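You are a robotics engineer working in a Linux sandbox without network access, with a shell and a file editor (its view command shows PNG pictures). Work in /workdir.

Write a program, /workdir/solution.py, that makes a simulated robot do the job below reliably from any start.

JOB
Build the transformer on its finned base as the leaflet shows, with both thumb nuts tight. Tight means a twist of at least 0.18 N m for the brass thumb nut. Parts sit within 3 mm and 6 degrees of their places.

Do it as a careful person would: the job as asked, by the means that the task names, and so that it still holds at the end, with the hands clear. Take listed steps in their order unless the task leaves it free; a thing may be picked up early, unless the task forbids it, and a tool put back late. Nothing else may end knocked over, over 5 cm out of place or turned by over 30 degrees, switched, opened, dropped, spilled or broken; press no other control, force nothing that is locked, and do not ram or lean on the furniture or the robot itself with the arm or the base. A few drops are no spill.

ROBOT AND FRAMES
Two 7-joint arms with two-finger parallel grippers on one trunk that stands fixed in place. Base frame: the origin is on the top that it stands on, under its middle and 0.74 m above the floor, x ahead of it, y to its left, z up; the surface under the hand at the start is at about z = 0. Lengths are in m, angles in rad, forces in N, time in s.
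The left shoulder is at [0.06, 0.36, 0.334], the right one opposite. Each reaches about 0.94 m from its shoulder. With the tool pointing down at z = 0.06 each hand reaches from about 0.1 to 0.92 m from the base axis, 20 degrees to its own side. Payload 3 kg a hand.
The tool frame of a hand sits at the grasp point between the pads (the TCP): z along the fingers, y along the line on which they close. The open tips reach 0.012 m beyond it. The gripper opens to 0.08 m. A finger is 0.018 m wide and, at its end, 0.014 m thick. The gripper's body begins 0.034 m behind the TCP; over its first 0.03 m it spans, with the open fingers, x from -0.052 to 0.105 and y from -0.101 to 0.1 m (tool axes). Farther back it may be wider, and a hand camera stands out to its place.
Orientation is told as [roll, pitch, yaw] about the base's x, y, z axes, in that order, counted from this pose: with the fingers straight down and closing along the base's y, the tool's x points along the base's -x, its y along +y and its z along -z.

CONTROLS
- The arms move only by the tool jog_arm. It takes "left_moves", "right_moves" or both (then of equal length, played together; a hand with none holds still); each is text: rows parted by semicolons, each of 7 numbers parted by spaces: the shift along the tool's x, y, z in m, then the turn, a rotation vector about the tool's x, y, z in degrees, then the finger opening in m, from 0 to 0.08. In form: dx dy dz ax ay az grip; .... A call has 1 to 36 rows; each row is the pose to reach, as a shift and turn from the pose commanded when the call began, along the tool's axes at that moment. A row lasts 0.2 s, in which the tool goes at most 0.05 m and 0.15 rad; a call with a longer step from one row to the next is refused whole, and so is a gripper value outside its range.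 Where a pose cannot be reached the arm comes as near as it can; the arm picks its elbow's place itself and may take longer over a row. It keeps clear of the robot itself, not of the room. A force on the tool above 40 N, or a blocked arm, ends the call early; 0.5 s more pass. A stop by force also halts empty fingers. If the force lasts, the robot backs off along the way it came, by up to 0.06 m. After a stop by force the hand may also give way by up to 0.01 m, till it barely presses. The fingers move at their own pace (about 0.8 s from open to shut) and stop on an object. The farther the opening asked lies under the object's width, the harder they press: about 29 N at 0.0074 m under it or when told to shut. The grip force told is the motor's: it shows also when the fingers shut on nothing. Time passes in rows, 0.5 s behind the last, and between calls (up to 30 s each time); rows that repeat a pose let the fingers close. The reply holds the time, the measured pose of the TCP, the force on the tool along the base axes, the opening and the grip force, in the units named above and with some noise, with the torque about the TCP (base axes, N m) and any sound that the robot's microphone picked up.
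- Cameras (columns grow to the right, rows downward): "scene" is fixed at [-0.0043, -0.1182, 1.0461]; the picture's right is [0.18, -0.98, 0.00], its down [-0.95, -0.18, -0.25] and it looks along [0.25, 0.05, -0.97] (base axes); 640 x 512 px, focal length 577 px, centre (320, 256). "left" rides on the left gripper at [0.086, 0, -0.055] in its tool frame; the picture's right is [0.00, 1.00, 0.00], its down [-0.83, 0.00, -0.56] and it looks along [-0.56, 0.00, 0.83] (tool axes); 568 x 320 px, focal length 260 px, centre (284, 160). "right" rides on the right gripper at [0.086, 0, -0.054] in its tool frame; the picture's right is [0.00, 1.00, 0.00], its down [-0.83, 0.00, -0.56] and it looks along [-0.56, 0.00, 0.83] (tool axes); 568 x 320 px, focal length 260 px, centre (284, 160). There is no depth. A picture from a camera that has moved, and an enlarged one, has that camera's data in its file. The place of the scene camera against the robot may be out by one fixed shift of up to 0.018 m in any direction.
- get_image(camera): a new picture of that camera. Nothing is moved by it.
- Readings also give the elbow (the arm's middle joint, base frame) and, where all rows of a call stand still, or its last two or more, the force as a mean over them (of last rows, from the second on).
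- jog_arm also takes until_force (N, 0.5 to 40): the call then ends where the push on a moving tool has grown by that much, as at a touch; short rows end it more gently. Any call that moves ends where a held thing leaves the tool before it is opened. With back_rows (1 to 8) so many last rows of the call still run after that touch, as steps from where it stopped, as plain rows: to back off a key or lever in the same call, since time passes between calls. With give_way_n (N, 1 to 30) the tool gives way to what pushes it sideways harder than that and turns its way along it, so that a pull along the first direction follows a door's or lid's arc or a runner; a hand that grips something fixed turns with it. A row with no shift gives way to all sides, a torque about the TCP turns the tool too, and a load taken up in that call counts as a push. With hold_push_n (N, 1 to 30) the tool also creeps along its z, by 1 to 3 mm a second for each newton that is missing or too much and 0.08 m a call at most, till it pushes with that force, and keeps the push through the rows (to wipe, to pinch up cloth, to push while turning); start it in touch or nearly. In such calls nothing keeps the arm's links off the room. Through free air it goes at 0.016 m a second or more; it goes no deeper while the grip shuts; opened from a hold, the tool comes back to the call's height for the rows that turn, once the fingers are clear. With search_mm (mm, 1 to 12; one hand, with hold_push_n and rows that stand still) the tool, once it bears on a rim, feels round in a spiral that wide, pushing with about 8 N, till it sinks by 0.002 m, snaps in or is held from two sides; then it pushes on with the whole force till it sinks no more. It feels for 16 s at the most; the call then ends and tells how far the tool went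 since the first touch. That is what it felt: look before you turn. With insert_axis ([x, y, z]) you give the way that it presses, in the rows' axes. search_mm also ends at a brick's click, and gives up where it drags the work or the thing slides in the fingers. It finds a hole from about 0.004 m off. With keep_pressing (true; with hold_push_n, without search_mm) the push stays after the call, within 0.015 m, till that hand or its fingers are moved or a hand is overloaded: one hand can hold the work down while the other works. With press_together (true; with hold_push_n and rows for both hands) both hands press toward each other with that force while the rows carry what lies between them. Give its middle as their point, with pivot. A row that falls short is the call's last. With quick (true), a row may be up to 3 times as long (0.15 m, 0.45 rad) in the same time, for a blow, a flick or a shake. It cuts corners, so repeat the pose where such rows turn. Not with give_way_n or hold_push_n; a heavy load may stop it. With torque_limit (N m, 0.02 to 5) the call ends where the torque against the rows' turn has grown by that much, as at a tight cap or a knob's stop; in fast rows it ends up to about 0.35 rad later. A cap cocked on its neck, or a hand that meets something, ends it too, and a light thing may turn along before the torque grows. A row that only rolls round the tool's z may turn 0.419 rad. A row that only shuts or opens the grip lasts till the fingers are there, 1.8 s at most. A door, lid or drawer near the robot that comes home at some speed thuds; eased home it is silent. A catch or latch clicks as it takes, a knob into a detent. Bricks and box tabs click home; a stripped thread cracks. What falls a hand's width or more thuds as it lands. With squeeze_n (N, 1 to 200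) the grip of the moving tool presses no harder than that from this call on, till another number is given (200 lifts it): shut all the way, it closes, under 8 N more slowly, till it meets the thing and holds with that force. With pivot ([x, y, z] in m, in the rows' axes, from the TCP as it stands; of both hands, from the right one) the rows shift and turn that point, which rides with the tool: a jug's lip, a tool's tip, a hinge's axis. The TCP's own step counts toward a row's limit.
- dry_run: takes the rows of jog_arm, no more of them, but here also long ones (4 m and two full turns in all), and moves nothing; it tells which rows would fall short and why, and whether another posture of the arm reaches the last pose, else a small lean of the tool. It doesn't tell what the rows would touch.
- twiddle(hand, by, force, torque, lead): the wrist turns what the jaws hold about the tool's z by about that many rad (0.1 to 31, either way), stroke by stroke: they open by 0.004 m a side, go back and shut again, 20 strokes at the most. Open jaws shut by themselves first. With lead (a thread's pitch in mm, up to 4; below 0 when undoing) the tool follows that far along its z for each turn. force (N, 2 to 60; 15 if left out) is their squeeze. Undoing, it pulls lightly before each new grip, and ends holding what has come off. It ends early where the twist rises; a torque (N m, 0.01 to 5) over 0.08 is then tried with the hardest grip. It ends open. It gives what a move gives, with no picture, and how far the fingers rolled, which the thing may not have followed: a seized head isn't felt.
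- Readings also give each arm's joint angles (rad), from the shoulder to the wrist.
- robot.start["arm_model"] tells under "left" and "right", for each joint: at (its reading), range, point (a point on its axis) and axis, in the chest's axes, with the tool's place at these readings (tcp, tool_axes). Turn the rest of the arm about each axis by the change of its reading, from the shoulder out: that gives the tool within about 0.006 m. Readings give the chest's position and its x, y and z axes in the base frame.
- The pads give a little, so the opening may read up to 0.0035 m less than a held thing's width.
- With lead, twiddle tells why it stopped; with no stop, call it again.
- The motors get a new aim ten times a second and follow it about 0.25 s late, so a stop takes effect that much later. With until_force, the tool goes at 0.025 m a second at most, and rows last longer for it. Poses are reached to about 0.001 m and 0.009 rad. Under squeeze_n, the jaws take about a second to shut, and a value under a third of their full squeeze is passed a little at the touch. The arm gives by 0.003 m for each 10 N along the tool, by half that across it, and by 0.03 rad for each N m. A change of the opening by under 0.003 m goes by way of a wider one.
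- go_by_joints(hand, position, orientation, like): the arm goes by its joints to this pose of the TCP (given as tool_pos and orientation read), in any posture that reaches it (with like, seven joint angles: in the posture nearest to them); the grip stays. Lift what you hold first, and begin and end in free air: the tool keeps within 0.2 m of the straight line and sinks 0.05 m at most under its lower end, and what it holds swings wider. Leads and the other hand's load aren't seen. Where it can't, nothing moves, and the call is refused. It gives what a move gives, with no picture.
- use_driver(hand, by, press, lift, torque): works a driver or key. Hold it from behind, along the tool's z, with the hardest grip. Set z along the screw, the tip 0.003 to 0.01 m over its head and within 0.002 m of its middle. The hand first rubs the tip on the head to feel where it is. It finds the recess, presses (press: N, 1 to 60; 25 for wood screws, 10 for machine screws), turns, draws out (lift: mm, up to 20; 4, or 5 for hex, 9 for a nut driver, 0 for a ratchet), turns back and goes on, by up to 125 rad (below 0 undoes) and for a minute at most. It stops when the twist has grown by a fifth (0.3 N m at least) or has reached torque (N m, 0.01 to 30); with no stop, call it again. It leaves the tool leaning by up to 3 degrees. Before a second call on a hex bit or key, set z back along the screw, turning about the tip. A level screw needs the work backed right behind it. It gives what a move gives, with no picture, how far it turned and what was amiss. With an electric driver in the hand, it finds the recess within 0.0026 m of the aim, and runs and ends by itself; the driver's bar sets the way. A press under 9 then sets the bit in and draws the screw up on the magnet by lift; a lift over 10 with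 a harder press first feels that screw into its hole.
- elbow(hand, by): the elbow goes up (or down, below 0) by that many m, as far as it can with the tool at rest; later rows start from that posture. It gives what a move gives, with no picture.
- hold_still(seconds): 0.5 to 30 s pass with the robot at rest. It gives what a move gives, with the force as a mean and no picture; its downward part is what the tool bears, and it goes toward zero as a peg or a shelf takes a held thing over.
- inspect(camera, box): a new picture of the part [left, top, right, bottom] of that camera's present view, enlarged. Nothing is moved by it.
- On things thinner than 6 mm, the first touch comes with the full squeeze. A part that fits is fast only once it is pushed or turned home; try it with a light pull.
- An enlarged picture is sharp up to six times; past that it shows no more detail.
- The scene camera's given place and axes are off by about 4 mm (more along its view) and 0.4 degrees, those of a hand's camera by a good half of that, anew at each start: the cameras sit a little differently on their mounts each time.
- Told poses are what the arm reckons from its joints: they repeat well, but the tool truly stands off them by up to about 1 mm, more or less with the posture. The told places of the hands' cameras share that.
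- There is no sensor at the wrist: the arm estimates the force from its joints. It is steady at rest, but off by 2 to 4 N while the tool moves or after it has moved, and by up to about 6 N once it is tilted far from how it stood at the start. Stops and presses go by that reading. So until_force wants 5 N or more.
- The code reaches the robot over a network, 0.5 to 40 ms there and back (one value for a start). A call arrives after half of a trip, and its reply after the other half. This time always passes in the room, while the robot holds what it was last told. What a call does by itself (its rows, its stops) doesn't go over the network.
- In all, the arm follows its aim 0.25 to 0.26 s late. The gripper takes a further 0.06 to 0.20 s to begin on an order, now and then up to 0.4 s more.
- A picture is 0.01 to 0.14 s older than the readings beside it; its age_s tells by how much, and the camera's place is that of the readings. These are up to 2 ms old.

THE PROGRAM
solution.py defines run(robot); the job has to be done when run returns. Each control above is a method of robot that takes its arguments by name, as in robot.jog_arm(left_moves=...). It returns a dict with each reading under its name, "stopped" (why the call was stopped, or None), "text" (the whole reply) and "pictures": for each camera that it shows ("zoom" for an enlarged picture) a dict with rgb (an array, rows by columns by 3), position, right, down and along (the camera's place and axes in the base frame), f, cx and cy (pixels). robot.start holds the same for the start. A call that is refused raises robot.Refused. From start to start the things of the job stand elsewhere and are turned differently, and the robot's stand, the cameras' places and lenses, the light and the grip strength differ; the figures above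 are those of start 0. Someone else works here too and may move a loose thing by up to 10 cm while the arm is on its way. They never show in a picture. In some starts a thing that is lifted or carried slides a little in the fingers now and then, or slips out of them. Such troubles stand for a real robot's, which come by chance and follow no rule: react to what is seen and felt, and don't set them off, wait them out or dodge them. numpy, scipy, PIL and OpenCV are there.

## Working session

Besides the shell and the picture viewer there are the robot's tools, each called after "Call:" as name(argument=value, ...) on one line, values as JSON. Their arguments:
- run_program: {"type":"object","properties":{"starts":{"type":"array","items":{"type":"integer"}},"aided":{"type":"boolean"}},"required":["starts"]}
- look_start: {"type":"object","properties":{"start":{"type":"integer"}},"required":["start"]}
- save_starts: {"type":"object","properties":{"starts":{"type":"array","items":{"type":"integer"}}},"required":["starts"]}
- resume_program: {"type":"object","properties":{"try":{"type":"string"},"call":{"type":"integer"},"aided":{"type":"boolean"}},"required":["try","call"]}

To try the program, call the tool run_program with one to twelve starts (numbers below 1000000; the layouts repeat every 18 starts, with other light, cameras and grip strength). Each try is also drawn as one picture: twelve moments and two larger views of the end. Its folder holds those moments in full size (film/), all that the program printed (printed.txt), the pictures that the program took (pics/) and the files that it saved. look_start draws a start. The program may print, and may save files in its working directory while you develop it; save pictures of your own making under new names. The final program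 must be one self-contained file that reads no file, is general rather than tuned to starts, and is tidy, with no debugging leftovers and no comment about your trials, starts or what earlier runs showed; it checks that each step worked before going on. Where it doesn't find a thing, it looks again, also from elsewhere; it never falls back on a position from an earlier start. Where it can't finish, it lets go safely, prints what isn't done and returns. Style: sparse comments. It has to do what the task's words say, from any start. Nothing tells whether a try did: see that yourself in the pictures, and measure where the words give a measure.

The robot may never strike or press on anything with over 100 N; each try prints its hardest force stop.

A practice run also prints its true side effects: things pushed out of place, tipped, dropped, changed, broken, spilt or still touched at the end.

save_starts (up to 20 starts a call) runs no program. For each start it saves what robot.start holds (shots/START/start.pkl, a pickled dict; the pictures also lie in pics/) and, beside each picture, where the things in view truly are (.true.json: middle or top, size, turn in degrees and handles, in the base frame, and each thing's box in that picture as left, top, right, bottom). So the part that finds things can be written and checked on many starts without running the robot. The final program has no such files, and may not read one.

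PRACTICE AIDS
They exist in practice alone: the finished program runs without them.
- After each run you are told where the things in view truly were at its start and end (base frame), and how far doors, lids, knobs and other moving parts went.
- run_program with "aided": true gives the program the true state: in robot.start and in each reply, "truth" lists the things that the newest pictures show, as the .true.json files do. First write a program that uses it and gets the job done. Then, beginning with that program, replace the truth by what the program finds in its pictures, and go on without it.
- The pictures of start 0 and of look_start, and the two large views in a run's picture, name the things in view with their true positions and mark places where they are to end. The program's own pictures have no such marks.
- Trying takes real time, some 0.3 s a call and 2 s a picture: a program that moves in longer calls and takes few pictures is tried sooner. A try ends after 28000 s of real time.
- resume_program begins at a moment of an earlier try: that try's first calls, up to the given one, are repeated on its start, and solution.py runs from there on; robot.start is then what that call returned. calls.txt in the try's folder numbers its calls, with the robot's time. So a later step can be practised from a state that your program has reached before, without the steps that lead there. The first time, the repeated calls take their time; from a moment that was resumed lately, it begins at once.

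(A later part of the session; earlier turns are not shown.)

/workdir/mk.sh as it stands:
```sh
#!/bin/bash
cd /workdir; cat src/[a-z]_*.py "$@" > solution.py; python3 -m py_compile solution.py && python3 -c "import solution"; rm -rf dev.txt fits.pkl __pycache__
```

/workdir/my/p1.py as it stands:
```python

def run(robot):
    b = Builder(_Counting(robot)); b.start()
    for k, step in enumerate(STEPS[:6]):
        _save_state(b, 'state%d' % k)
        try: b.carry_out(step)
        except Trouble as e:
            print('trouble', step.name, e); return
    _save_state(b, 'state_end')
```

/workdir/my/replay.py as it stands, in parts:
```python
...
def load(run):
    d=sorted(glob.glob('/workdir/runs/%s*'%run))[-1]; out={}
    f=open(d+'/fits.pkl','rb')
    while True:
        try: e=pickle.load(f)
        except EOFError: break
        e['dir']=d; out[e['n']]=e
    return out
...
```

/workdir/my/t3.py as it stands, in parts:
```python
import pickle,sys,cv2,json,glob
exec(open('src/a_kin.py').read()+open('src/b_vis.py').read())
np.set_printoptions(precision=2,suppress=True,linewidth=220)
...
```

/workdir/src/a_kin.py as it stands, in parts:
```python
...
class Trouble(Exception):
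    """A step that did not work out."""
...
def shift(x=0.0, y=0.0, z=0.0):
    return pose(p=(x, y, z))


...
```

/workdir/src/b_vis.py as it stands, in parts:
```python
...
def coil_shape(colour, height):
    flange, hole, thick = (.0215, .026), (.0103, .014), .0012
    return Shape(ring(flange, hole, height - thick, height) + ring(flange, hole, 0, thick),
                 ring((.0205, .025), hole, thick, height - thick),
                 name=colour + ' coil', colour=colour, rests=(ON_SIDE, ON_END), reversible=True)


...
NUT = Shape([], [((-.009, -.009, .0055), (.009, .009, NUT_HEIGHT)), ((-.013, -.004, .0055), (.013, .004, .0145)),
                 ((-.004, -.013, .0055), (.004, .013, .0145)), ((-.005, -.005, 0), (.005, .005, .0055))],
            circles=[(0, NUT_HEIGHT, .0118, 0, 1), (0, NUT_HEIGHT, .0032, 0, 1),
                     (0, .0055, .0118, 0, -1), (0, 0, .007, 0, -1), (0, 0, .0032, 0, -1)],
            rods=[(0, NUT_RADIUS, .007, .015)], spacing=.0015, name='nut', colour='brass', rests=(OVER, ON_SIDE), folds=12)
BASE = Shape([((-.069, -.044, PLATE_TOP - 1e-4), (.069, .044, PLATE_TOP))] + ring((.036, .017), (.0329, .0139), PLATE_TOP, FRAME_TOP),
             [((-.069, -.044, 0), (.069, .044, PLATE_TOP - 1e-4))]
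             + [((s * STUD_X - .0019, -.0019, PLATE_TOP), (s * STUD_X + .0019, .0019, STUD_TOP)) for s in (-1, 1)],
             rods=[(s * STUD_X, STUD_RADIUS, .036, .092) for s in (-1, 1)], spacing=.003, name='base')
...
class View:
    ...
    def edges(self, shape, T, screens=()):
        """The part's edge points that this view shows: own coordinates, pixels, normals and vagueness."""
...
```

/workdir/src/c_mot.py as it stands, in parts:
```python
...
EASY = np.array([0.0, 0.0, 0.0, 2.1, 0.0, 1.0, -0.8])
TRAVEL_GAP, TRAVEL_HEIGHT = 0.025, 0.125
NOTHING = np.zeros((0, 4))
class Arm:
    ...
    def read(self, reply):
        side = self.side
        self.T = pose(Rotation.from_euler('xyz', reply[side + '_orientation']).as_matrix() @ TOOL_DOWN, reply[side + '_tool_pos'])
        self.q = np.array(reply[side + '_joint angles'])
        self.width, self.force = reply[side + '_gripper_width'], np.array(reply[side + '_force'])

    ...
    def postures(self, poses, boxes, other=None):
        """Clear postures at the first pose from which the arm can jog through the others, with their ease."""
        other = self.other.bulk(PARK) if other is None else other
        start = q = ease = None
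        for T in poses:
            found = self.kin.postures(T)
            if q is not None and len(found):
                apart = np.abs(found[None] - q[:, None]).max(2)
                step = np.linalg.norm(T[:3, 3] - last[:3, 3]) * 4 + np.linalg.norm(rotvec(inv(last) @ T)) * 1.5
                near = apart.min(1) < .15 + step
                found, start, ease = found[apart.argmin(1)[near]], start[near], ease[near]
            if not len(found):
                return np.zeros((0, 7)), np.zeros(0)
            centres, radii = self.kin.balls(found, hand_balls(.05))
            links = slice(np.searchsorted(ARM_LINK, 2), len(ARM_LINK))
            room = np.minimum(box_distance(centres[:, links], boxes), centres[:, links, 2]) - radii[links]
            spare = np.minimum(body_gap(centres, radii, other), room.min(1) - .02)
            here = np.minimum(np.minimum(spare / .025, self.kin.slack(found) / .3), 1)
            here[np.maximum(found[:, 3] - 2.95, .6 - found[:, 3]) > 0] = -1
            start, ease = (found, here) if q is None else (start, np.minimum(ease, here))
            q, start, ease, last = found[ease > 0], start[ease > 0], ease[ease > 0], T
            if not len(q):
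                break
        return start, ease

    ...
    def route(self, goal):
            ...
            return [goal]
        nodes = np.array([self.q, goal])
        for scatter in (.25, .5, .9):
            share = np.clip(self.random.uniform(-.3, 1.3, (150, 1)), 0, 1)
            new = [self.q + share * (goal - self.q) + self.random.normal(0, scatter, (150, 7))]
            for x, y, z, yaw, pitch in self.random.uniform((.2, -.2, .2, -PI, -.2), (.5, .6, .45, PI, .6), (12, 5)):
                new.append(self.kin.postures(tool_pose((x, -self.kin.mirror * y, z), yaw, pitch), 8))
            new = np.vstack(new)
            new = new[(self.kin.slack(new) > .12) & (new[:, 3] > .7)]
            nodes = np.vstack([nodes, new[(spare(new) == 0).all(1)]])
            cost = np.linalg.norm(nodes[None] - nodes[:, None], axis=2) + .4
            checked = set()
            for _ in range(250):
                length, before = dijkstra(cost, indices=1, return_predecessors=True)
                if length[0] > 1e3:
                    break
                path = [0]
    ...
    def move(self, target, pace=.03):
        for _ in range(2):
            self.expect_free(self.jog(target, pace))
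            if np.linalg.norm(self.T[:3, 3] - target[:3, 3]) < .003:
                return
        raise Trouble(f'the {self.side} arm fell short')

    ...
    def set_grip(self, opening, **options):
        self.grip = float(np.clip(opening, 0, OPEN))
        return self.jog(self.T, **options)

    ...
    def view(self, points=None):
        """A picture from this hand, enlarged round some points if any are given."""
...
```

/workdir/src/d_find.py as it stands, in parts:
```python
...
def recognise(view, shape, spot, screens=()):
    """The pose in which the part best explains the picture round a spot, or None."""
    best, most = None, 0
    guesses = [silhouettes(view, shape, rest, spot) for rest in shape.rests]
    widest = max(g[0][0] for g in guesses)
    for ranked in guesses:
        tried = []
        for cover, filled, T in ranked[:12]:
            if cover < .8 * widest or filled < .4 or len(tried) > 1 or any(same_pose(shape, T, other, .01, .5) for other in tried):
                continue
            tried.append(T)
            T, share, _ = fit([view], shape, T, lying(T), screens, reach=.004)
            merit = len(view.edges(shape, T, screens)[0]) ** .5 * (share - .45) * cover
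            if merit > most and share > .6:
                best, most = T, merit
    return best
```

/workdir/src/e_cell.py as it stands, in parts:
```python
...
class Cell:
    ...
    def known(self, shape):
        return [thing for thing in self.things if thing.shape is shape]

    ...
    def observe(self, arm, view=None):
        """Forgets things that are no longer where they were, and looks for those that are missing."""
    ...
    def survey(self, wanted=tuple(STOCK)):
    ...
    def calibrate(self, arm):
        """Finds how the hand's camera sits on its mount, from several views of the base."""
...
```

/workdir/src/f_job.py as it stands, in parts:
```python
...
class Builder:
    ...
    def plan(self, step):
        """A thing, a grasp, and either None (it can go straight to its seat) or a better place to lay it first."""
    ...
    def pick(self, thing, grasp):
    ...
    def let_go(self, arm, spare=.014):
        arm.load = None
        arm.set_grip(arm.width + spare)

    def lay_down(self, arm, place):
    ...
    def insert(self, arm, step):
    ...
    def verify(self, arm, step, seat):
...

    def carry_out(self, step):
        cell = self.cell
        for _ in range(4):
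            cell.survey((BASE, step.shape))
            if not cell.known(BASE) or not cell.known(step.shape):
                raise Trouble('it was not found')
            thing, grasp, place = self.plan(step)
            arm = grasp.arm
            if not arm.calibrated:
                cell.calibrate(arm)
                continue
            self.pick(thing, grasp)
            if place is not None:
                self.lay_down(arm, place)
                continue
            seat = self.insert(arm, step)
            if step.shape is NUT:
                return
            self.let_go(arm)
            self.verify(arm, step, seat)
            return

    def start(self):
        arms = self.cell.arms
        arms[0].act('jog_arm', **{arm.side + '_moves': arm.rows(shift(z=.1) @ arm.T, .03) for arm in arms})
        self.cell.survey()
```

```bash
cd /workdir && d=$(ls -d runs/*|tail -1); python3 - <<EOF
import pickle,numpy as np
np.set_printoptions(precision=2,suppress=True,linewidth=200)
L=[l for l in open('$d/dev.txt') if ' ok ' in l or ' NO ' in l]
o=pickle.load(open('$d/out.pkl','rb'))
for l,e in sorted(zip(L,o),key=lambda x:x[1][1][3]): print(l.strip()[8:170])
EOF
```

```text
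 ok   [ 1.02  0.43  2.15  2.7  -0.94  0.21  1.22] slack 0.34 gap 0.113 0.095 got [ 0.01  0.   -0.01 -0.    0.01  0.01 -0.01]
] ok   [ 2.55  0.24  1.92  2.7  -0.51  0.01  0.7 ] slack 0.32 gap 0.114 0.113 got [-0.01 -0.    0.02  0.    0.05  0.   -0.05]
 ok   [-0.85  0.76  1.73  2.7  -1.67  1.11 -0.43] slack 0.33 gap 0.108 0.064 got [ 0.    0.01 -0.   -0.    0.    0.01 -0.01]
 ok   [ 1.19  0.2   2.1   2.71 -0.59 -0.29  0.47] slack 0.29 gap 0.119 0.043 got [-0.02 -0.01  0.01 -0.01 -0.05  0.    0.05]
 ok   [ 0.8   0.47  2.67  2.71 -1.   -0.05  0.81] slack 0.19 gap 0.147 0.074 got [ 0.01  0.   -0.    0.    0.01  0.01 -0.  ]
 ok   [-1.62  1.4   2.17  2.71 -0.33  1.31 -0.07] slack 0.32 gap 0.061 0.018 got [ 0.01  0.01 -0.   -0.   -0.01  0.    0.01]
 ok   [-1.98  0.91  1.92  2.73 -0.74  0.79 -0.07] slack 0.31 gap 0.106 0.060 got [ 0.01  0.02 -0.01 -0.   -0.02  0.01  0.01]
] ok   [ 2.54  0.53  2.43  2.73 -0.76  0.47 -0.04] slack 0.31 gap 0.131 0.096 got [-0.01 -0.01  0.01 -0.    0.01 -0.   -0.01]
 ok   [-0.5   1.35  2.45  2.74 -0.46  1.67 -0.12] slack 0.29 gap 0.027 0.012 got [ 0.    0.01 -0.    0.   -0.    0.    0.  ]
 ok   [ 2.38  0.24  1.92  2.76 -0.89  0.42  0.33] slack 0.28 gap 0.096 0.085 got [-0.01 -0.01  0.01  0.    0.02 -0.01 -0.01]
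 ok   [-1.41  1.03  1.9   2.76 -0.49  0.62  0.54] slack 0.28 gap 0.095 0.038 got [-0.   -0.    0.   -0.    0.01  0.   -0.01]
 ok   [-2.31  1.27  1.79  2.77 -0.75  1.13 -0.15] slack 0.27 gap 0.089 0.089 got [-0.   -0.01  0.    0.    0.01 -0.01 -0.01]
 ok   [ 1.83  0.41  1.69  2.78 -0.66 -0.26  0.17] slack 0.26 gap 0.084 0.084 got [-0.   -0.    0.01  0.    0.02  0.   -0.02]
 ok   [ 0.94  0.77  2.37  2.79 -1.07  0.3   1.03] slack 0.25 gap 0.080 0.080 got [-0.01 -0.    0.01  0.    0.02  0.   -0.01]
 ok   [ 1.38  0.72  2.71  2.79 -1.35  0.36  0.98] slack 0.16 gap 0.095 0.084 got [ 0.    0.    0.    0.    0.01  0.01 -0.  ]
 ok   [-1.3   1.01  2.41  2.8  -0.59  1.48 -0.05] slack 0.24 gap 0.038 0.031 got [ 0.03  0.02 -0.02 -0.   -0.02  0.02  0.03]
 ok   [ 0.06  0.76  2.56  2.8  -1.51  0.34  0.1 ] slack 0.24 gap 0.118 0.045 got [ 0.04  0.02 -0.03 -0.   -0.01  0.03  0.  ]
] ok   [ 2.62  0.77  1.67  2.8  -0.86  0.48  0.53] slack 0.23 gap 0.076 0.072 got [-0.   -0.01  0.    0.    0.01 -0.01 -0.  ]
 ok   [-1.26  1.43  1.87  2.81 -1.35  1.37 -0.23] slack 0.23 gap 0.079 0.079 got [-0.01 -0.04  0.01  0.    0.02 -0.03 -0.  ]
] ok   [ 2.58  0.42  2.67  2.81 -0.61  0.54  0.52] slack 0.19 gap 0.123 0.085 got [-0.01 -0.    0.01  0.    0.   -0.   -0.  ]
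] ok   [ 2.37  0.78  1.61  2.81 -0.75 -0.02  0.98] slack 0.22 gap 0.073 0.073 got [-0.    0.    0.01  0.    0.03  0.   -0.03]
 ok   [ 2.4   0.25  2.12  2.82 -0.71  0.1   0.25] slack 0.22 gap 0.085 0.083 got [-0.    0.    0.    0.    0.02  0.   -0.02]
 ok   [-1.06  1.3   1.66  2.82 -0.97  1.13 -0.16] slack 0.22 gap 0.071 0.002 got [-0.   -0.03  0.    0.    0.02 -0.02 -0.01]
 ok   [-0.96  0.88  1.71  2.82 -0.35  0.76 -0.33] slack 0.21 gap 0.071 0.002 got [-0.   -0.    0.   -0.    0.01  0.   -0.01]
 ok   [-0.87  0.83  1.94  2.83 -1.24  1.33 -0.19] slack 0.21 gap 0.074 0.074 got [-0.01  0.    0.    0.   -0.   -0.    0.  ]
 ok   [ 0.27  0.84  2.46  2.84 -1.54  0.51 -0.05] slack 0.20 gap 0.099 0.079 got [ 0.02  0.01 -0.02 -0.   -0.    0.02 -0.  ]
 ok   [-0.23  1.16  2.58  2.85 -0.32  1.21 -0.06] slack 0.19 gap 0.042 0.021 got [ 0.02  0.01 -0.02 -0.   -0.02  0.01  0.02]
 ok   [-1.13  0.68  1.94  2.85 -1.16  1.3  -0.54] slack 0.19 gap 0.069 0.069 got [ 0.01  0.02 -0.01  0.   -0.01  0.01  0.  ]
 ok   [-0.69  1.59  1.87  2.85 -0.51  1.28 -0.24] slack 0.13 gap 0.012 0.012 got [-0.03 -0.09  0.03  0.01  0.08 -0.04 -0.07]
 ok   [-1.9   1.11  2.22  2.85 -0.49  0.73 -0.22] slack 0.18 gap 0.080 0.057 got [ 0.02  0.02 -0.02 -0.01 -0.03  0.01  0.02]
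 ok   [-1.55  1.2   2.51  2.85 -0.4   1.51 -0.46] slack 0.18 gap 0.033 0.033 got [ 0.03  0.02 -0.02 -0.   -0.02  0.01  0.03]
 ok   [-1.11  1.15  1.94  2.86 -1.    1.   -0.26] slack 0.18 gap 0.064 0.049 got [-0. -0.  0.  0.  0. -0.  0.]
 NO  it found no way there; nothing [-1.14  1.6   1.52  2.87 -1.46  0.99  0.29] slack 0.13 gap 0.053 0.053 got
 NO  it found no way there; nothing [-0.64  1.08  1.97  2.88 -1.29  1.1  -0.61] slack 0.16 gap 0.015 0.015 got
] ok   [ 1.02  0.25  2.79  2.88 -0.69  0.08  1.3 ] slack 0.07 gap 0.111 0.081 got [ 0.01 -0.   -0.02 -0.   -0.02 -0.    0.02]
 NO  it found no way there; nothing [-1.37  1.17  1.93  2.89 -1.19  1.82 -0.67] slack 0.14 gap 0.019 0.019 got
 ok   [ 0.2   0.79  2.51  2.9  -0.37  0.98 -0.31] slack 0.14 gap 0.082 0.039 got [ 0.03  0.01 -0.03 -0.01 -0.02  0.01  0.02]
] ok   [ 1.54  0.55  2.48  2.9  -0.56  0.11  0.47] slack 0.14 gap 0.082 0.027 got [ 0.01  0.01 -0.02 -0.   -0.02  0.    0.01]
 NO  it found no way there; nothing [-0.74  1.26  1.58  2.9  -1.34  0.93 -0.31] slack 0.14 gap 0.044 0.044 got
 ok   [-1.74  0.84  2.18  2.9  -0.41  0.97  0.2 ] slack 0.13 gap 0.062 0.062 got [ 0.02  0.03 -0.03  0.   -0.04  0.01  0.03]
 ok   [-1.64  0.89  2.14  2.91 -0.11  0.63 -0.55] slack 0.13 gap 0.057 0.043 got [ 0.02  0.02 -0.03 -0.   -0.05  0.    0.04]
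 ok   [ 0.92  0.59  2.74  2.91 -1.08 -0.03  0.97] slack 0.12 gap 0.097 0.097 got [ 0.23  0.06 -0.23 -0.05 -0.29  0.13  0.21]
 ok   [-1.57  1.01  1.79  2.92 -0.39  0.57 -0.32] slack 0.12 gap 0.042 0.042 got [ 0.    0.02 -0.02 -0.   -0.03  0.01  0.02]
 NO  it found no way there; nothing [-1.1   1.14  2.23  2.92 -1.53  0.89 -0.04] slack 0.12 gap 0.060 0.049 got
 NO  it found no way there; nothing [-1.17  1.23  2.    2.92 -1.31  1.52 -0.08] slack 0.12 gap 0.048 0.048 got
 ok   [ 0.31  1.03  2.55  2.93 -0.8   0.86 -0.2 ] slack 0.11 gap 0.079 0.079 got [ 0.02  0.01 -0.01 -0.   -0.02  0.01  0.01]
 ok   [ 1.07  0.23  2.45  2.93 -1.65 -0.04  0.42] slack 0.11 gap 0.072 0.072 got [-0.   -0.    0.01 -0.   -0.02 -0.    0.03]
] ok   [ 2.22  0.22  2.63  2.93 -0.61  0.28  0.3 ] slack 0.11 gap 0.084 0.084 got [ 0.01 -0.   -0.01 -0.   -0.01  0.01  0.01]
 ok   [ 1.09  0.57  2.72  2.93 -1.5   0.26  1.11] slack 0.11 gap 0.090 0.090 got [ 0.09  0.02 -0.09 -0.   -0.05  0.05  0.02]
 ok   [ 0.62  0.59  2.69  2.93 -1.45  0.12  0.43] slack 0.11 gap 0.087 0.087 got [ 0.09  0.03 -0.09 -0.   -0.04  0.05  0.02]
] NO  it found no way there; nothing [ 2.71  1.16  1.56  2.94 -1.31  0.26  1.  ] slack 0.10 gap 0.034 0.034 got
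 ok   [ 1.3   0.66  2.    2.94 -0.52  0.06  0.7 ] slack 0.10 gap 0.043 0.030 got [-0.   -0.    0.01 -0.    0.02  0.   -0.01]
 ok   [-0.77  0.82  1.98  2.94 -0.12  0.89 -0.03] slack 0.10 gap 0.002 -0.000 got [ 0.01  0.02 -0.02 -0.   -0.03  0.    0.02]
 NO  it found no way there; nothing [-0.05  0.47  2.14  2.95 -1.74  0.55  0.09] slack 0.09 gap 0.047 0.047 got
 ok   [-1.99  0.98  2.38  2.95 -0.45  1.29 -0.21] slack 0.08 gap 0.021 0.021 got [ 0.05  0.03 -0.04 -0.   -0.05  0.02  0.05]
 NO  it found no way there; nothing [-0.96  1.11  1.53  2.95 -0.77  0.51  0.49] slack 0.08 gap 0.029 0.029 got
 NO  it found no way there; nothing [ 0.67  0.99  1.69  2.96 -1.5   0.68 -0.01] slack 0.08 gap 0.029 0.029 got
 NO  it found no way there; nothing [ 0.02  0.59  2.5   2.97 -1.73  0.49  0.32] slack 0.07 gap 0.062 0.062 got
 ok   [-0.58  1.45  2.83  2.97 -0.23  1.31 -0.12] slack 0.03 gap 0.024 0.019 got [ 0.03  0.01 -0.02  0.   -0.03  0.01  0.03]
 ok   [-1.45  1.21  2.13  2.97 -0.58  0.73  0.31] slack 0.07 gap 0.039 0.039 got [ 0.    0.01 -0.    0.   -0.02  0.    0.01]
 NO  it found no way there; nothing [-1.21  1.69  1.7   2.97 -1.19  1.28 -0.23] slack 0.04 gap 0.023 0.023 got
 ok   [-0.63  0.97  2.25  2.98 -0.89  1.42 -0.35] slack 0.06 gap 0.010 -0.004 got [ 0.01  0.02 -0.01  0.   -0.01  0.02  0.01]
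 ok   [-1.17  1.31  2.35  2.98 -1.14  0.68 -0.22] slack 0.06 gap 0.049 0.049 got [ 0.01  0.01 -0.   -0.   -0.01  0.02  0.01]
 ok   [ 1.08  0.94  2.07  2.98 -0.71  0.82  0.81] slack 0.05 gap 0.033 0.033 got [-0.01 -0.01  0.01  0.    0.01 -0.   -0.01]
] ok   [ 2.45  0.58  2.01  2.99 -0.44  0.19  0.87] slack 0.05 gap 0.028 0.028 got [-0.   -0.01  0.01  0.    0.01 -0.01 -0.  ]
 NO  it found no way there; nothing [ 0.91  0.86  2.35  2.99 -1.42  0.42  0.08] slack 0.04 gap 0.045 0.045 got
 ok   [ 0.26  0.94  2.36  2.99 -1.17  0.25 -0.16] slack 0.04 gap 0.046 0.046 got [ 0.02  0.01 -0.02 -0.   -0.02  0.01  0.02]
 NO  it found no way there; nothing [-1.2   1.43  1.52  2.99 -0.85  0.96 -0.75] slack 0.04 gap 0.016 0.016 got
 ok   [-0.68  1.17  1.92  3.   -0.42  1.16 -0.28] slack 0.04 gap 0.021 0.021 got [ 0.    0.01 -0.    0.   -0.01  0.01  0.01]
 NO  it found no way there; nothing [-0.44  1.25  2.24  3.   -1.01  0.43 -0.45] slack 0.04 gap 0.013 0.013 got
```

```bash
cd /workdir && python3 - <<'EOF'
import re
def sub(f, a, b):
    s=open(f).read(); assert a in s, (f, a); open(f,'w').write(s.replace(a,b,1))
sub('src/c_mot.py', "TRAVEL_GAP, TRAVEL_HEIGHT = 0.025, 0.125", "TRAVEL_GAP, TRAVEL_HEIGHT, TRAVEL_FOLD = 0.025, 0.125, 2.84")
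sub('src/c_mot.py', "np.maximum(found[:, 3] - 2.95, .6 - found[:, 3]) > 0", "(found[:, 3] > (TRAVEL_FOLD if q is None else 2.92)) | (found[:, 3] < .6)")
sub('src/c_mot.py', "(new[:, 3] > .7)]", "(new[:, 3] > .7) & (new[:, 3] < TRAVEL_FOLD - .05)]")
sub('src/d_find.py', "len(view.edges(shape, T, screens)[0]) ** .5 * (share - .45) * cover", "len(view.edges(shape, T, screens)[0]) * (share - .4) * cover")
sub('src/b_vis.py', "(.0215, .026), (.0103, .014)", "(.02157, .0262), (.0102, .0139)")
s=open('src/f_job.py').read()
i=s.index("    def carry_out(self, step):"); j=s.index("    def start(self):")
s=s[:i]+'''    def advance(self, step):
        """Does what is next for a step, and tells whether the step is then done."""
        cell = self.cell
        arm = next((arm for arm in cell.arms if arm.load), None)
        if arm is None:
            cell.survey((BASE, step.shape))
            if not cell.known(BASE) or not cell.known(step.shape):
                raise Trouble('it was not found')
            thing, grasp, place = self.plan(step)
            arm = grasp.arm
            if not arm.calibrated:
                cell.calibrate(arm)
                return False
            self.pick(thing, grasp)
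            if place is not None:
                self.lay_down(arm, place)
                return False
        seat = self.insert(arm, step)
        if step.shape is NUT:
            return True
        self.let_go(arm)
        self.verify(arm, step, seat)
        return True

    def recover(self):
        for arm in self.cell.arms:
            if arm.load and arm.width < .004:
                arm.load = None
                arm.set_grip(.06)
                arm.move(shift(z=max(0, .2 - arm.T[2, 3])) @ arm.T)
                self.cell.observe(arm)

    def carry_out(self, step):
        for _ in range(5):
            try:
                if self.advance(step):
                    return
            except Trouble as trouble:
                print(f'{step.name}: {trouble}')
                self.recover()
        raise Trouble('it took too many tries')

'''+s[j:]
open('src/f_job.py','w').write(s)
EOF
./mk.sh my/dev.py my/p1.py
```

```text
(no output)
```

Call:
run_program(starts=[12,0,4], aided=true)

```text
start 12: the program ran to its end; ended at 340 s after 292 calls; force stops 0; side effects: tx core b is still touched; picture: runs/025_start12/film.png
truly, at the start (base frame, m): transformer base middle [0.358, 0.022, 0.055], turned 97.0 degrees; ferrite core middle [0.252, -0.048, 0.016], turned -97.0 degrees; wound coil middle [0.299, 0.179, 0.009], turned -58.0 degrees; wound coil middle [0.244, 0.315, 0.014], turned -139.0 degrees; ferrite core middle [0.315, -0.182, 0.016], turned -116.0 degrees; clamp bar middle [0.303, -0.262, 0.005], turned -3.0 degrees; brass thumb nut middle [0.509, -0.195, 0.008], turned -13.0 degrees; brass thumb nut middle [0.356, -0.105, 0.008], turned -29.0 degrees; leaflet middle [0.568, 0.071, 0.133], turned -87.0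 degrees
truly, at the end (base frame, m): transformer base middle [0.358, 0.024, 0.055], turned 97.0 degrees; ferrite core middle [0.358, 0.024, 0.042], turned -82.0 degrees; wound coil middle [0.358, 0.024, 0.045], turned -82.0 degrees; wound coil middle [0.358, 0.024, 0.067], turned -82.0 degrees; ferrite core middle [0.358, 0.025, 0.101], turned -81.0 degrees; clamp bar middle [0.303, -0.262, 0.005], turned -3.0 degrees; brass thumb nut middle [0.509, -0.195, 0.008], turned -13.0 degrees; brass thumb nut middle [0.356, -0.105, 0.008], turned -29.0 degrees; leaflet middle [0.568, 0.071, 0.133], turned -87.0 degrees
blue coil: the blue coil is not where it was
blue coil: the right arm was stopped: stopped in row 8 (right hand): the held thing left the tool; the commanded pose is now the measured one
upper core: it does not go in
upper core: it does not go in
upper core: it does not go in
upper core: it does not go in
upper core: it does not go in
trouble upper core it took too many tries

start 0: the program ran to its end; ended at 18 s after 22 calls; force stops 0; side effects: none; picture: runs/025_start0/film.png
truly, at the start (base frame, m): transformer base middle [0.261, -0.126, 0.055], turned 179.0 degrees; ferrite core middle [0.247, 0.163, 0.016], turned 107.0 degrees; wound coil middle [0.262, 0.293, 0.009], turned -40.0 degrees; wound coil middle [0.245, -0.03, 0.014], turned -80.0 degrees; ferrite core middle [0.315, -0.271, 0.016], turned -103.0 degrees; clamp bar middle [0.217, -0.516, 0.005], turned 156.0 degrees; brass thumb nut middle [0.324, -0.415, 0.008], turned 144.0 degrees; brass thumb nut middle [0.104, -0.094, 0.008], turned 56.0 degrees; leaflet middle [0.515, -0.03, 0.133], turned -86.0 degrees
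truly, at the end (base frame, m): transformer base middle [0.261, -0.126, 0.055], turned 179.0 degrees; ferrite core middle [0.247, 0.163, 0.016], turned 107.0 degrees; wound coil middle [0.262, 0.293, 0.009], turned -40.0 degrees; wound coil middle [0.245, -0.03, 0.014], turned -80.0 degrees; ferrite core middle [0.315, -0.271, 0.016], turned -103.0 degrees; clamp bar middle [0.217, -0.516, 0.005], turned 156.0 degrees; brass thumb nut middle [0.324, -0.415, 0.008], turned 144.0 degrees; brass thumb nut middle [0.104, -0.094, 0.008], turned 56.0 degrees; leaflet middle [0.515, -0.03, 0.133], turned -86.0 degrees
lower core: no way to take hold of it
lower core: no way to take hold of it
lower core: no way to take hold of it
lower core: no way to take hold of it
lower core: no way to take hold of it
trouble lower core it took too many tries

start 4: the program ran to its end; ended at 133 s after 110 calls; force stops 0; side effects: none; picture: runs/025_start4/film.png
truly, at the start (base frame, m): transformer base middle [0.254, -0.136, 0.055], turned 161.0 degrees; ferrite core middle [0.412, 0.022, 0.016], turned 9.0 degrees; wound coil middle [0.21, 0.054, 0.009], turned -94.0 degrees; wound coil middle [0.311, 0.28, 0.014], turned -123.0 degrees; ferrite core middle [0.408, -0.134, 0.016], turned -78.0 degrees; clamp bar middle [0.488, -0.27, 0.005], turned -31.0 degrees; brass thumb nut middle [0.318, -0.366, 0.008], turned -19.0 degrees; brass thumb nut middle [0.409, -0.034, 0.008], turned -120.0 degrees; leaflet middle [0.589, 0.024, 0.133], turned -85.0 degrees
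truly, at the end (base frame, m): transformer base middle [0.254, -0.136, 0.055], turned 161.0 degrees; ferrite core middle [0.254, -0.137, 0.042], turned 161.0 degrees; wound coil middle [0.255, -0.137, 0.045], turned -19.0 degrees; wound coil middle [0.308, 0.292, 0.014], turned -119.0 degrees; ferrite core middle [0.408, -0.134, 0.016], turned -78.0 degrees; clamp bar middle [0.488, -0.27, 0.005], turned -31.0 degrees; brass thumb nut middle [0.318, -0.366, 0.008], turned -19.0 degrees; brass thumb nut middle [0.409, -0.034, 0.008], turned -120.0 degrees; leaflet middle [0.589, 0.024, 0.133], turned -85.0 degrees
blue coil: the left arm was stopped: stopped in row 4 (left hand): the held thing left the tool; the commanded pose is now the measured one
trouble blue coil the left arm fell short
```

```bash
cd /workdir; grep -n "STATE\|LEFT\|!!\|calibrate \[" runs/025_start12/dev.txt | cut -c1-200; awk '/STATE state3/{f=1} f' runs/025_start12/dev.txt | head -48 | cut -c1-230;  echo; tail -16 runs/025_start4/dev.txt | cut -c1-230; cat runs/025_start0/dev.txt | head -12 | cut -c1-200
```

```text
10:[14 7s] STATE state0 14
17:[25 22s] << calibrate [0.3 1.2 3.7|0.1 0.2 0.0] base [358.3 22.2 -0.2|-0.0 0.0 97.1] cpu 0.7
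39:[46 48s] LEFT [ 0.45  0.45 -0.03 -0.03  0.08  0.08 -0.4  -0.4 ] -0.10093784131422895
47:[51 53s] STATE state1 51
71:[80 86s] LEFT [ 0.03  0.02 -0.17 -0.18  0.83  0.82  0.63  0.62] 0.6751421859922322
79:[85 92s] STATE state2 85
86:[101 115s] << calibrate [0.4 1.3 -4.1|0.3 0.0 -0.1] base [357.2 23.4 -0.0|0.0 0.0 97.0] cpu 0.9
94:[108 122s] !! pick the blue coil is not where it was
108:[122 138s] !! pick the right arm was stopped: stopped in row 8 (right hand): the held thing left the tool; the commanded pose is now the measured one
134:[148 166s] LEFT [-0.28 -0.28 -0.23 -0.23 -0.32 -0.32 -0.27 -0.27] -0.42022154977353066
142:[153 171s] STATE state3 153
164:[178 203s] LEFT [6.49 6.5  6.23 6.23 5.86 5.87 5.6  5.6 ] 4.975238462518155
173:[184 212s] LEFT [4.68 4.69 4.77 4.78 3.44 3.45 3.53 3.53] 6.073482795540333
182:[190 220s] LEFT [4.18 4.18 3.98 3.98 4.49 4.49 4.29 4.29] 4.024629625684339
184:[191 223s] !! insert it does not go in
196:[200 232s] LEFT [4.88 4.89 4.79 4.8  3.21 3.22 3.12 3.13] 3.418978035247183
205:[206 240s] LEFT [4.63 4.64 4.73 4.74 3.19 3.2  3.28 3.29] 3.192430984761324
214:[212 249s] LEFT [4.49 4.49 4.31 4.32 3.82 3.83 3.65 3.65] 3.484626902875765
216:[213 251s] !! insert it does not go in
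231:[224 260s] LEFT [4.58 4.58 4.54 4.55 3.38 3.39 3.34 3.35] 3.7798305847007443
240:[230 269s] LEFT [5.06 5.07 4.95 4.96 3.23 3.25 3.12 3.14] 3.531789420900849
252:[238 278s] LEFT [3.84 3.84 3.66 3.66 3.79 3.79 3.6  3.6 ] 2.8832441808863822
254:[239 280s] !! insert it does not go in
269:[250 290s] LEFT [4.48 4.48 4.34 4.34 4.71 4.71 4.57 4.57] 4.217253137265758
278:[256 299s] LEFT [5.3  5.31 5.17 5.18 3.74 3.75 3.61 3.62] 3.837586416008759
287:[262 307s] LEFT [4.62 4.62 4.36 4.36 4.73 4.73 4.47 4.48] 4.086090680033127
289:[263 310s] !! insert it does not go in
310:[278 321s] LEFT [7.02 7.09 6.94 7.   2.82 2.89 2.74 2.81] 2.5600028456776727
319:[284 329s] LEFT [5.24 5.25 5.1  5.11 3.43 3.44 3.29 3.3 ] 3.1173192140474812
328:[290 338s] LEFT [4.47 4.47 4.15 4.16 4.44 4.45 4.13 4.13] 4.5075852817671045
330:[291 340s] !! insert it does not go in
[153 171s] STATE state3 153
[153 171s] >> plan upper core
[153 171s] << plan ('left', '[313.9 -187.1 34.2|179.8 0.2 63.7]', 'tool', '[313.9 -187.1 29.7|0.2 -0.2 -116.3]', 0.14, np.float64(3.26), None) cpu 0.1
[153 171s] >> pick  
[161 185s]   fit#55 refit core share 1.00 n 98 d [5.4 -0.5 2.7|-0.0 0.2 -0.2] 
[162 186s] left jog_arm move<pick  p [ 316.3 -182.7   62.4] err [0.4 -0.6 0.4|-0.3 -0.0 -0.2] w 51.0 F [-0.5  1.7  1.5]  
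[163 186s]   fit#56 refit core share 0.99 n 133 d [-0.3 -0.2 -0.4|-0.1 -0.2 0.0] 
[164 187s] left jog_arm move<pick  p [ 316.3 -181.8   45.2] err [0.7 0.5 -0.1|0.1 -0.2 0.2] w 51.0 F [0.4 1.4 0. ]  
[165 189s] left jog_arm pick<g {'until_force': 8} p [ 315.  -182.4   27. ] err [-0.6 -0.1 -0.3|0.1 -0.2 0.3] w 51.0 F [0.  0.1 0.7]  
[166 190s] left jog_arm set_grip<pick  p [ 315.1 -182.4   27. ] err [0.1 0.0 0.0|0.0 0.1 0.0] w 26.8 F [0.6 0.2 0.8]  
[167 193s] left jog_arm move<pick  p [ 315.5 -182.5  167.1] err [0.5 0.1 0.1|-0.0 -0.1 -0.0] w 26.8 F [-1.4 -0.6 -1.2]  
[168 193s]   fit#57 check_load core share 0.90 n 83 d [0.3 -0.2 -0.7|-0.0 -1.1 0.6] 
[168 193s] >> insert left upper core
[172 196s]   fit#58 refit base share 0.87 n 224 d [-0.4 -0.7 0.5|-0.0 0.1 -0.0] 
[173 196s]   fit#59 check_load core share 0.87 n 82 d [-0.1 0.0 0.1|0.1 0.1 -0.1] 
[174 198s] left jog_arm move<line_up  p [358.   22.5 118.8] err [0.1 -0.7 0.3|-0.1 -0.2 -0.1] w 26.8 F [-0.3  0.9 -0.8]  
[175 198s]   fit#60 refit base share 0.88 n 224 d [-0.0 0.2 -0.3|-0.1 0.1 0.1] 
[175 198s]   fit#61 check_load core share 0.89 n 85 d [0.1 0.1 0.7|-0.1 1.2 -0.3] 
[176 201s] left jog_arm insert<g {'until_force': 6} p [357.4  22.9 102. ] err [-0.2 -0.1 -0.4|0.1 -0.1 -0.0] w 26.8 F [-0.7  1.3  0.2]  
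[177 203s] left jog_arm insert<g {'hold_push_n': 12, 'give_way_n': 2} p [358.4  22.9  92. ] err [1.0 0.0 -10.0|0.7 0.5 -0.1] w 26.8 F [-0.1  0.1 11.7]  
[178 203s]   fit#62 refit base share 0.98 n 193 d [-0.2 -0.1 -0.4|-0.0 0.1 0.0] 
[178 203s]   fit#63 check_load core share 0.85 n 74 d [-0.0 -0.1 -0.7|0.2 -1.3 0.2] 
[178 203s] LEFT [6.49 6.5  6.23 6.23 5.86 5.87 5.6  5.6 ] 4.975238462518155
[179 206s] left jog_arm insert<g  p [357.1  23.7 112. ] err [-1.3 0.8 -3.8|0.2 0.4 0.1] w 26.8 F [-0.1  0.9 -1.1]  
[180 206s] left jog_arm move<line_up  p [357.8  23.2 117.5] err [-0.0 0.1 -0.3|0.1 -0.2 -0.1] w 26.8 F [0.2 1.4 0.1]  
[181 206s]   fit#64 refit base share 0.85 n 223 d [-0.3 -0.0 0.1|-0.0 0.1 -0.0] 
[181 206s]   fit#65 check_load core share 0.89 n 82 d [0.0 -0.0 -0.2|0.1 -0.3 0.2] 
[182 209s] left jog_arm insert<g {'until_force': 6} p [357.8  22.7 101.4] err [-0.1 -0.3 0.1|-0.0 -0.0 0.1] w 26.6 F [ 0.5  1.  -1.3]  
[183 212s] left jog_arm insert<g {'hold_push_n': 12, 'give_way_n': 2} p [357.8  23.2  92. ] err [0.0 0.5 -9.4|-1.3 -0.1 -0.2] w 26.6 F [0.7 1.5 7.2]  
[184 212s]   fit#66 refit base share 0.98 n 194 d [-0.1 0.1 -0.1|-0.0 0.1 -0.0] 
[184 212s]   fit#67 check_load core share 0.89 n 74 d [-0.7 0.0 2.1|-0.2 0.4 -0.4] 
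[184 212s] LEFT [4.68 4.69 4.77 4.78 3.44 3.45 3.53 3.53] 6.073482795540333
[185 214s] left jog_arm insert<g  p [356.7  24.1 115. ] err [-1.1 0.9 -3.0|0.0 -0.1 -0.0] w 26.6 F [-0.5  2.1 -0.8]  
[186 215s] left jog_arm move<line_up  p [357.8  23.9 120.2] err [0.2 0.2 0.4|-0.2 -0.2 -0.1] w 26.6 F [ 0.1  0.6 -1.6]  
[187 215s]   fit#68 refit base share 0.86 n 224 d [-0.0 -0.2 0.3|0.0 0.1 -0.0] 
[187 215s]   fit#69 check_load core share 0.90 n 82 d [0.0 0.1 0.0|0.2 0.1 0.1] 
[188 218s] left jog_arm insert<g {'until_force': 6} p [357.9  24.2 103.3] err [0.1 0.4 -0.3|-0.0 0.4 0.2] w 26.6 F [-1.   1.5 -1.1]  
[189 220s] left jog_arm insert<g {'hold_push_n': 12, 'give_way_n': 2} p [358.1  23.7  92.2] err [0.2 -0.5 -11.1|0.4 0.1 0.8] w 26.6 F [-0.9  0.   9.7]  
[190 220s]   fit#70 refit base share 0.90 n 192 d [-0.3 0.0 -0.1|-0.0 0.1 0.0] 
[190 220s]   fit#71 check_load core share 0.84 n 74 d [0.0 -0.0 -0.1|-0.1 -0.1 -0.0] 
[190 220s] LEFT [4.18 4.18 3.98 3.98 4.49 4.49 4.29 4.29] 4.024629625684339
[191 223s] left jog_arm insert<g  p [357.7  24.4 114.2] err [-0.4 0.7 -3.4|0.4 0.3 0.1] w 26.6 F [ 0.3  1.3 -1.4]  
[191 223s] !! insert it does not go in
[191 223s] >> recover
[191 223s] >> insert left upper core
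[194 224s]   fit#72 refit base share 0.86 n 223 d [0.1 0.0 0.6|0.0 0.1 -0.0] 
[195 224s]   fit#73 check_load core share 0.90 n 84 d [-0.1 0.0 0.1|-0.1 0.2 0.0] 
[196 226s] left jog_arm move<line_up  p [357.7  23.8 120.2] err [-0.1 -0.1 -0.3|-0.3 -0.0 0.0] w 26.6 F [ 0.4  1.3 -2.1]  

[96 115s] << plan ('left', '[310.9 282.3 2.6|0.0 -0.1 56.9]', 'tool', '[310.8 282.2 25.6|-0.0 0.1 -123.1]', 0.06, np.float64(2.97), None) cpu 0.1
[96 115s] >> pick  
[101 121s]   fit#38 refit blue coil share 0.84 n 229 d [-2.1 -1.4 -2.5|-0.0 0.3 -0.1] 
[102 122s] left jog_arm move<pick  p [310.8 280.1  58. ] err [-0.2 0.3 -0.1|0.1 0.4 -0.0] w 76.0 F [ 1.2 -1.7 -0.3]  
[103 122s]   fit#39 refit blue coil share 0.88 n 215 d [-0.1 0.1 0.1|-0.1 0.4 -0.0] 
[104 123s] left jog_arm move<pick  p [310.5 279.8  41.7] err [-0.3 -0.1 0.5|0.2 -0.2 0.1] w 76.0 F [ 0.2 -2.1  0.4]  
[105 125s] left jog_arm pick<g {'until_force': 8} p [311.7 279.5  23. ] err [0.9 -0.4 -0.2|-0.3 0.3 0.0] w 76.0 F [-0.5 -2.   0.1]  
[106 127s] left jog_arm set_grip<pick  p [311.6 279.5  23.1] err [-0.1 0.0 0.1|0.0 0.0 0.0] w 52.1 F [ 0.6 -0.9 -0.3]  
[107 129s] left jog_arm move<pick  p [311.3 280.3  82.6] err [-0.6 0.5 -0.5|0.0 -0.2 -0.2] w 0.0 F [ 1.4 -1.8  0.1] stopped in row 4 (left hand): the held thing left the tool; the commanded pose is now the measured one 
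[107 129s] TEXT time: 128.9 | left joints allow a turn about the tool's z of: [4.538, -2.094] | stopped in row 4 (left hand): the held thing left the tool; the commanded pose is now the measured one
[107 129s] !! pick the left arm was stopped: stopped in row 4 (left hand): the held thing left the tool; the commanded pose is now the measured one
[107 129s] >> recover
[108 130s] left jog_arm set_grip<recover  p [311.3 280.3  82.5] err [0.0 0.0 -0.1|0.0 0.0 0.0] w 60.3 F [ 1.3 -1.7  0.4]  
[109 132s] left jog_arm move<recover  p [310.9 280.  161. ] err [-0.4 -0.3 -39.0|0.0 0.0 0.0] w 60.3 F [ 0.5 -1.7  0. ]  SHORT
[110 133s] left jog_arm move<recover  p [311. 280. 162.] err [-0.3 -0.3 -38.0|0.1 -0.5 -0.1] w 60.3 F [ 0.3 -1.1 -0.7]  SHORT
[110 133s] !! recover the left arm fell short
[1 2s] left jog_arm <module><_run_code  p [521.4  25.6 353.9]  w 80.0 F [ 1.8 -0.8 -0.1]  
[7 7s]   recognise#1 base [ 257. -125.   30.] [260.9 -128.9 3.9|-0.2 0.0 -1.3]
[8 7s]   recognise#2 yellow coil [263. 293.  17.] [261.9 292.0 4.5|0.0 -0.0 140.1]
[9 7s]   recognise#3 blue coil [245. -30.  27.] [244.6 -31.4 4.9|0.1 0.1 100.2]
[10 7s]   recognise#4 core [249. 163.  30.] [246.9 161.7 33.1|180.0 0.1 106.7]
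[11 7s]   recognise#5 core [ 318. -256.   30.] [315.3 -274.8 34.8|-180.0 0.3 77.2]
[14 9s]   recognise#6 nut [108. -94.  16.] [105.0 -97.9 2.2|-0.1 0.1 0.0]
[15 9s]   recognise#7 nut [-61. 606.  16.] None
[21 18s]   recognise#8 clamp bar [ 218. -512.   10.] [214.6 -516.2 0.2|0.1 0.0 155.7]
[22 18s]   recognise#9 nut [ 321. -411.   16.] [322.8 -415.2 -0.5|0.0 -0.0 -0.0]
[22 18s] STATE state0 22
[22 18s] >> plan lower core
```

View /workdir/runs/025_start12/film.png

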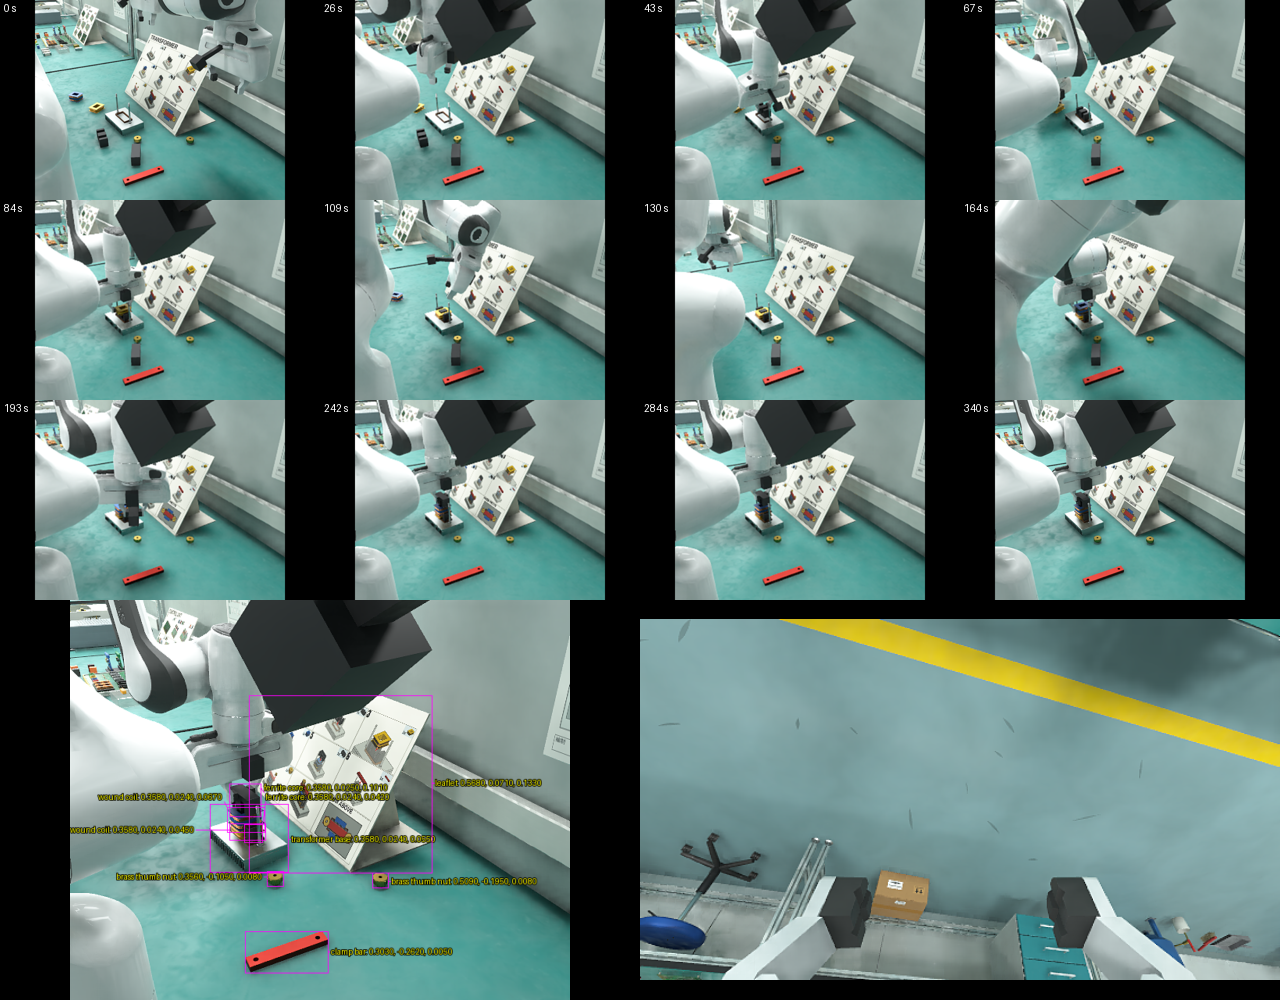

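```bash
cd /workdir && nproc; for d in runs/025_*; do echo $d; stat -c '%y %n' $d/solution.py $d/state0.pkl $d/film.png | cut -c12-19,36-; done; ls runs/025_start0/pics | head -40; cat my/replay.py; cat my/t5.py | head -50; ls data/survey
```

```text
2
runs/025_start0
04:56:24 runs/025_start0/solution.py
04:56:51 runs/025_start0/state0.pkl
00:00:00 runs/025_start0/film.png
runs/025_start12
04:56:25 runs/025_start12/solution.py
04:56:42 runs/025_start12/state0.pkl
00:00:00 runs/025_start12/film.png
runs/025_start4
04:56:21 runs/025_start4/solution.py
04:56:48 runs/025_start4/state0.pkl
00:00:00 runs/025_start4/film.png
000_left.json
000_left.png
000_right.json
000_right.png
000_scene.json
000_scene.png
006_left.json
006_left.png
007_left.json
007_left.png
008_zoom.json
008_zoom.png
009_zoom.json
009_zoom.png
010_zoom.json
010_zoom.png
011_zoom.json
011_zoom.png
012_zoom.json
012_zoom.png
014_left.json
014_left.png
015_zoom.json
015_zoom.png
016_zoom.json
016_zoom.png
023_right.json
023_right.png
024_zoom.json
024_zoom.png
025_zoom.json
025_zoom.png
import pickle,sys,json,time,glob,os
exec(''.join(open('/workdir/src/'+f).read() for f in sorted(os.listdir('/workdir/src'))))
sys.path.insert(0,'/workdir/my'); from mont import mont
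np.set_printoptions(precision=2,suppress=True,linewidth=220)
SH={s.name:s for s in STOCK}
def show(T): return '[%.2f %.2f %.2f|%.2f %.2f %.2f]' % (*T[:3, 3] * 1e3, *np.degrees(Rotation.from_matrix(T[:3, :3]).as_euler('xyz')))
def load(run):
    d=sorted(glob.glob('/workdir/runs/%s*'%run))[-1]; out={}
    f=open(d+'/fits.pkl','rb')
    while True:
        try: e=pickle.load(f)
        except EOFError: break
        e['dir']=d; out[e['n']]=e
    return out
def views(e):
    V=[]
    for call,f,c,holder,camera,screens in e['views']:
        v=View(dict(rgb=cv2.imdecode(call,1),f=f,cx=c[0]+.5,cy=c[1]+.5),holder,inv(holder)@camera,screens); V.append(v)
    return V
import pickle,sys,json,time
exec(''.join(open('src/'+f).read() for f in sorted(__import__('os').listdir('src'))))
np.set_printoptions(precision=3,suppress=True,linewidth=220)
def setup(i):
    class R: start=pickle.load(open(f'shots/{i}/start.pkl','rb'))
    b=Builder(R); c=b.cell
    for t in json.load(open(f'shots/{i}/pics/000_scene.true.json'))['things']:
        T=flat(*t['centre'][:2],np.radians(t['yaw']))
        if t['name']=='leaflet': c.leaflet=T@spin(z=PI/2)@shift(-.0965); continue
        sh={'transformer base':BASE,'ferrite core':CORE,'clamp bar':BAR,'brass thumb nut':NUT}.get(t['name']) or (YELLOW if t['size'][2]<.02 else BLUE)
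        c.things.append(Thing(sh,T@sh.rests[1 if t['tilt'] else 0]))
    for a in c.arms: a.q=PARK
    return b
if __name__=='__main__':
  for i in sorted(set(range(18))-{1,2,5,17}):
    b=setup(i); c=b.cell; out=[]; t=time.time()
    for step in STEPS:
        try:
            if not c.known(step.shape): out.append('-'); continue
            th,g,pl=b.plan(step)
            s=g.arm.side[0]+'%.1f'%g.merit
            if pl is not None:
                s='[%s p%.0f ->%s '%(s,np.degrees(np.arccos(-(th.T@g.G)[2,2])),pl[:2,3]); th.T=pl; th,g,pl=b.plan(step); s+=g.arm.side[0]+']'
            c.things.remove(th); c.built.append(Thing(step.shape,step.seat)); out.append(s)
        except Trouble as e: out.append('FAIL(%s)'%e)
    print(i,*out,'%.0fs'%(time.time()-t))
0.pkl
1.pkl
10.pkl
11.pkl
12.pkl
13.pkl
14.pkl
15.pkl
16.pkl
17.pkl
2.pkl
3.pkl
4.pkl
5.pkl
6.pkl
7.pkl
8.pkl
9.pkl
```

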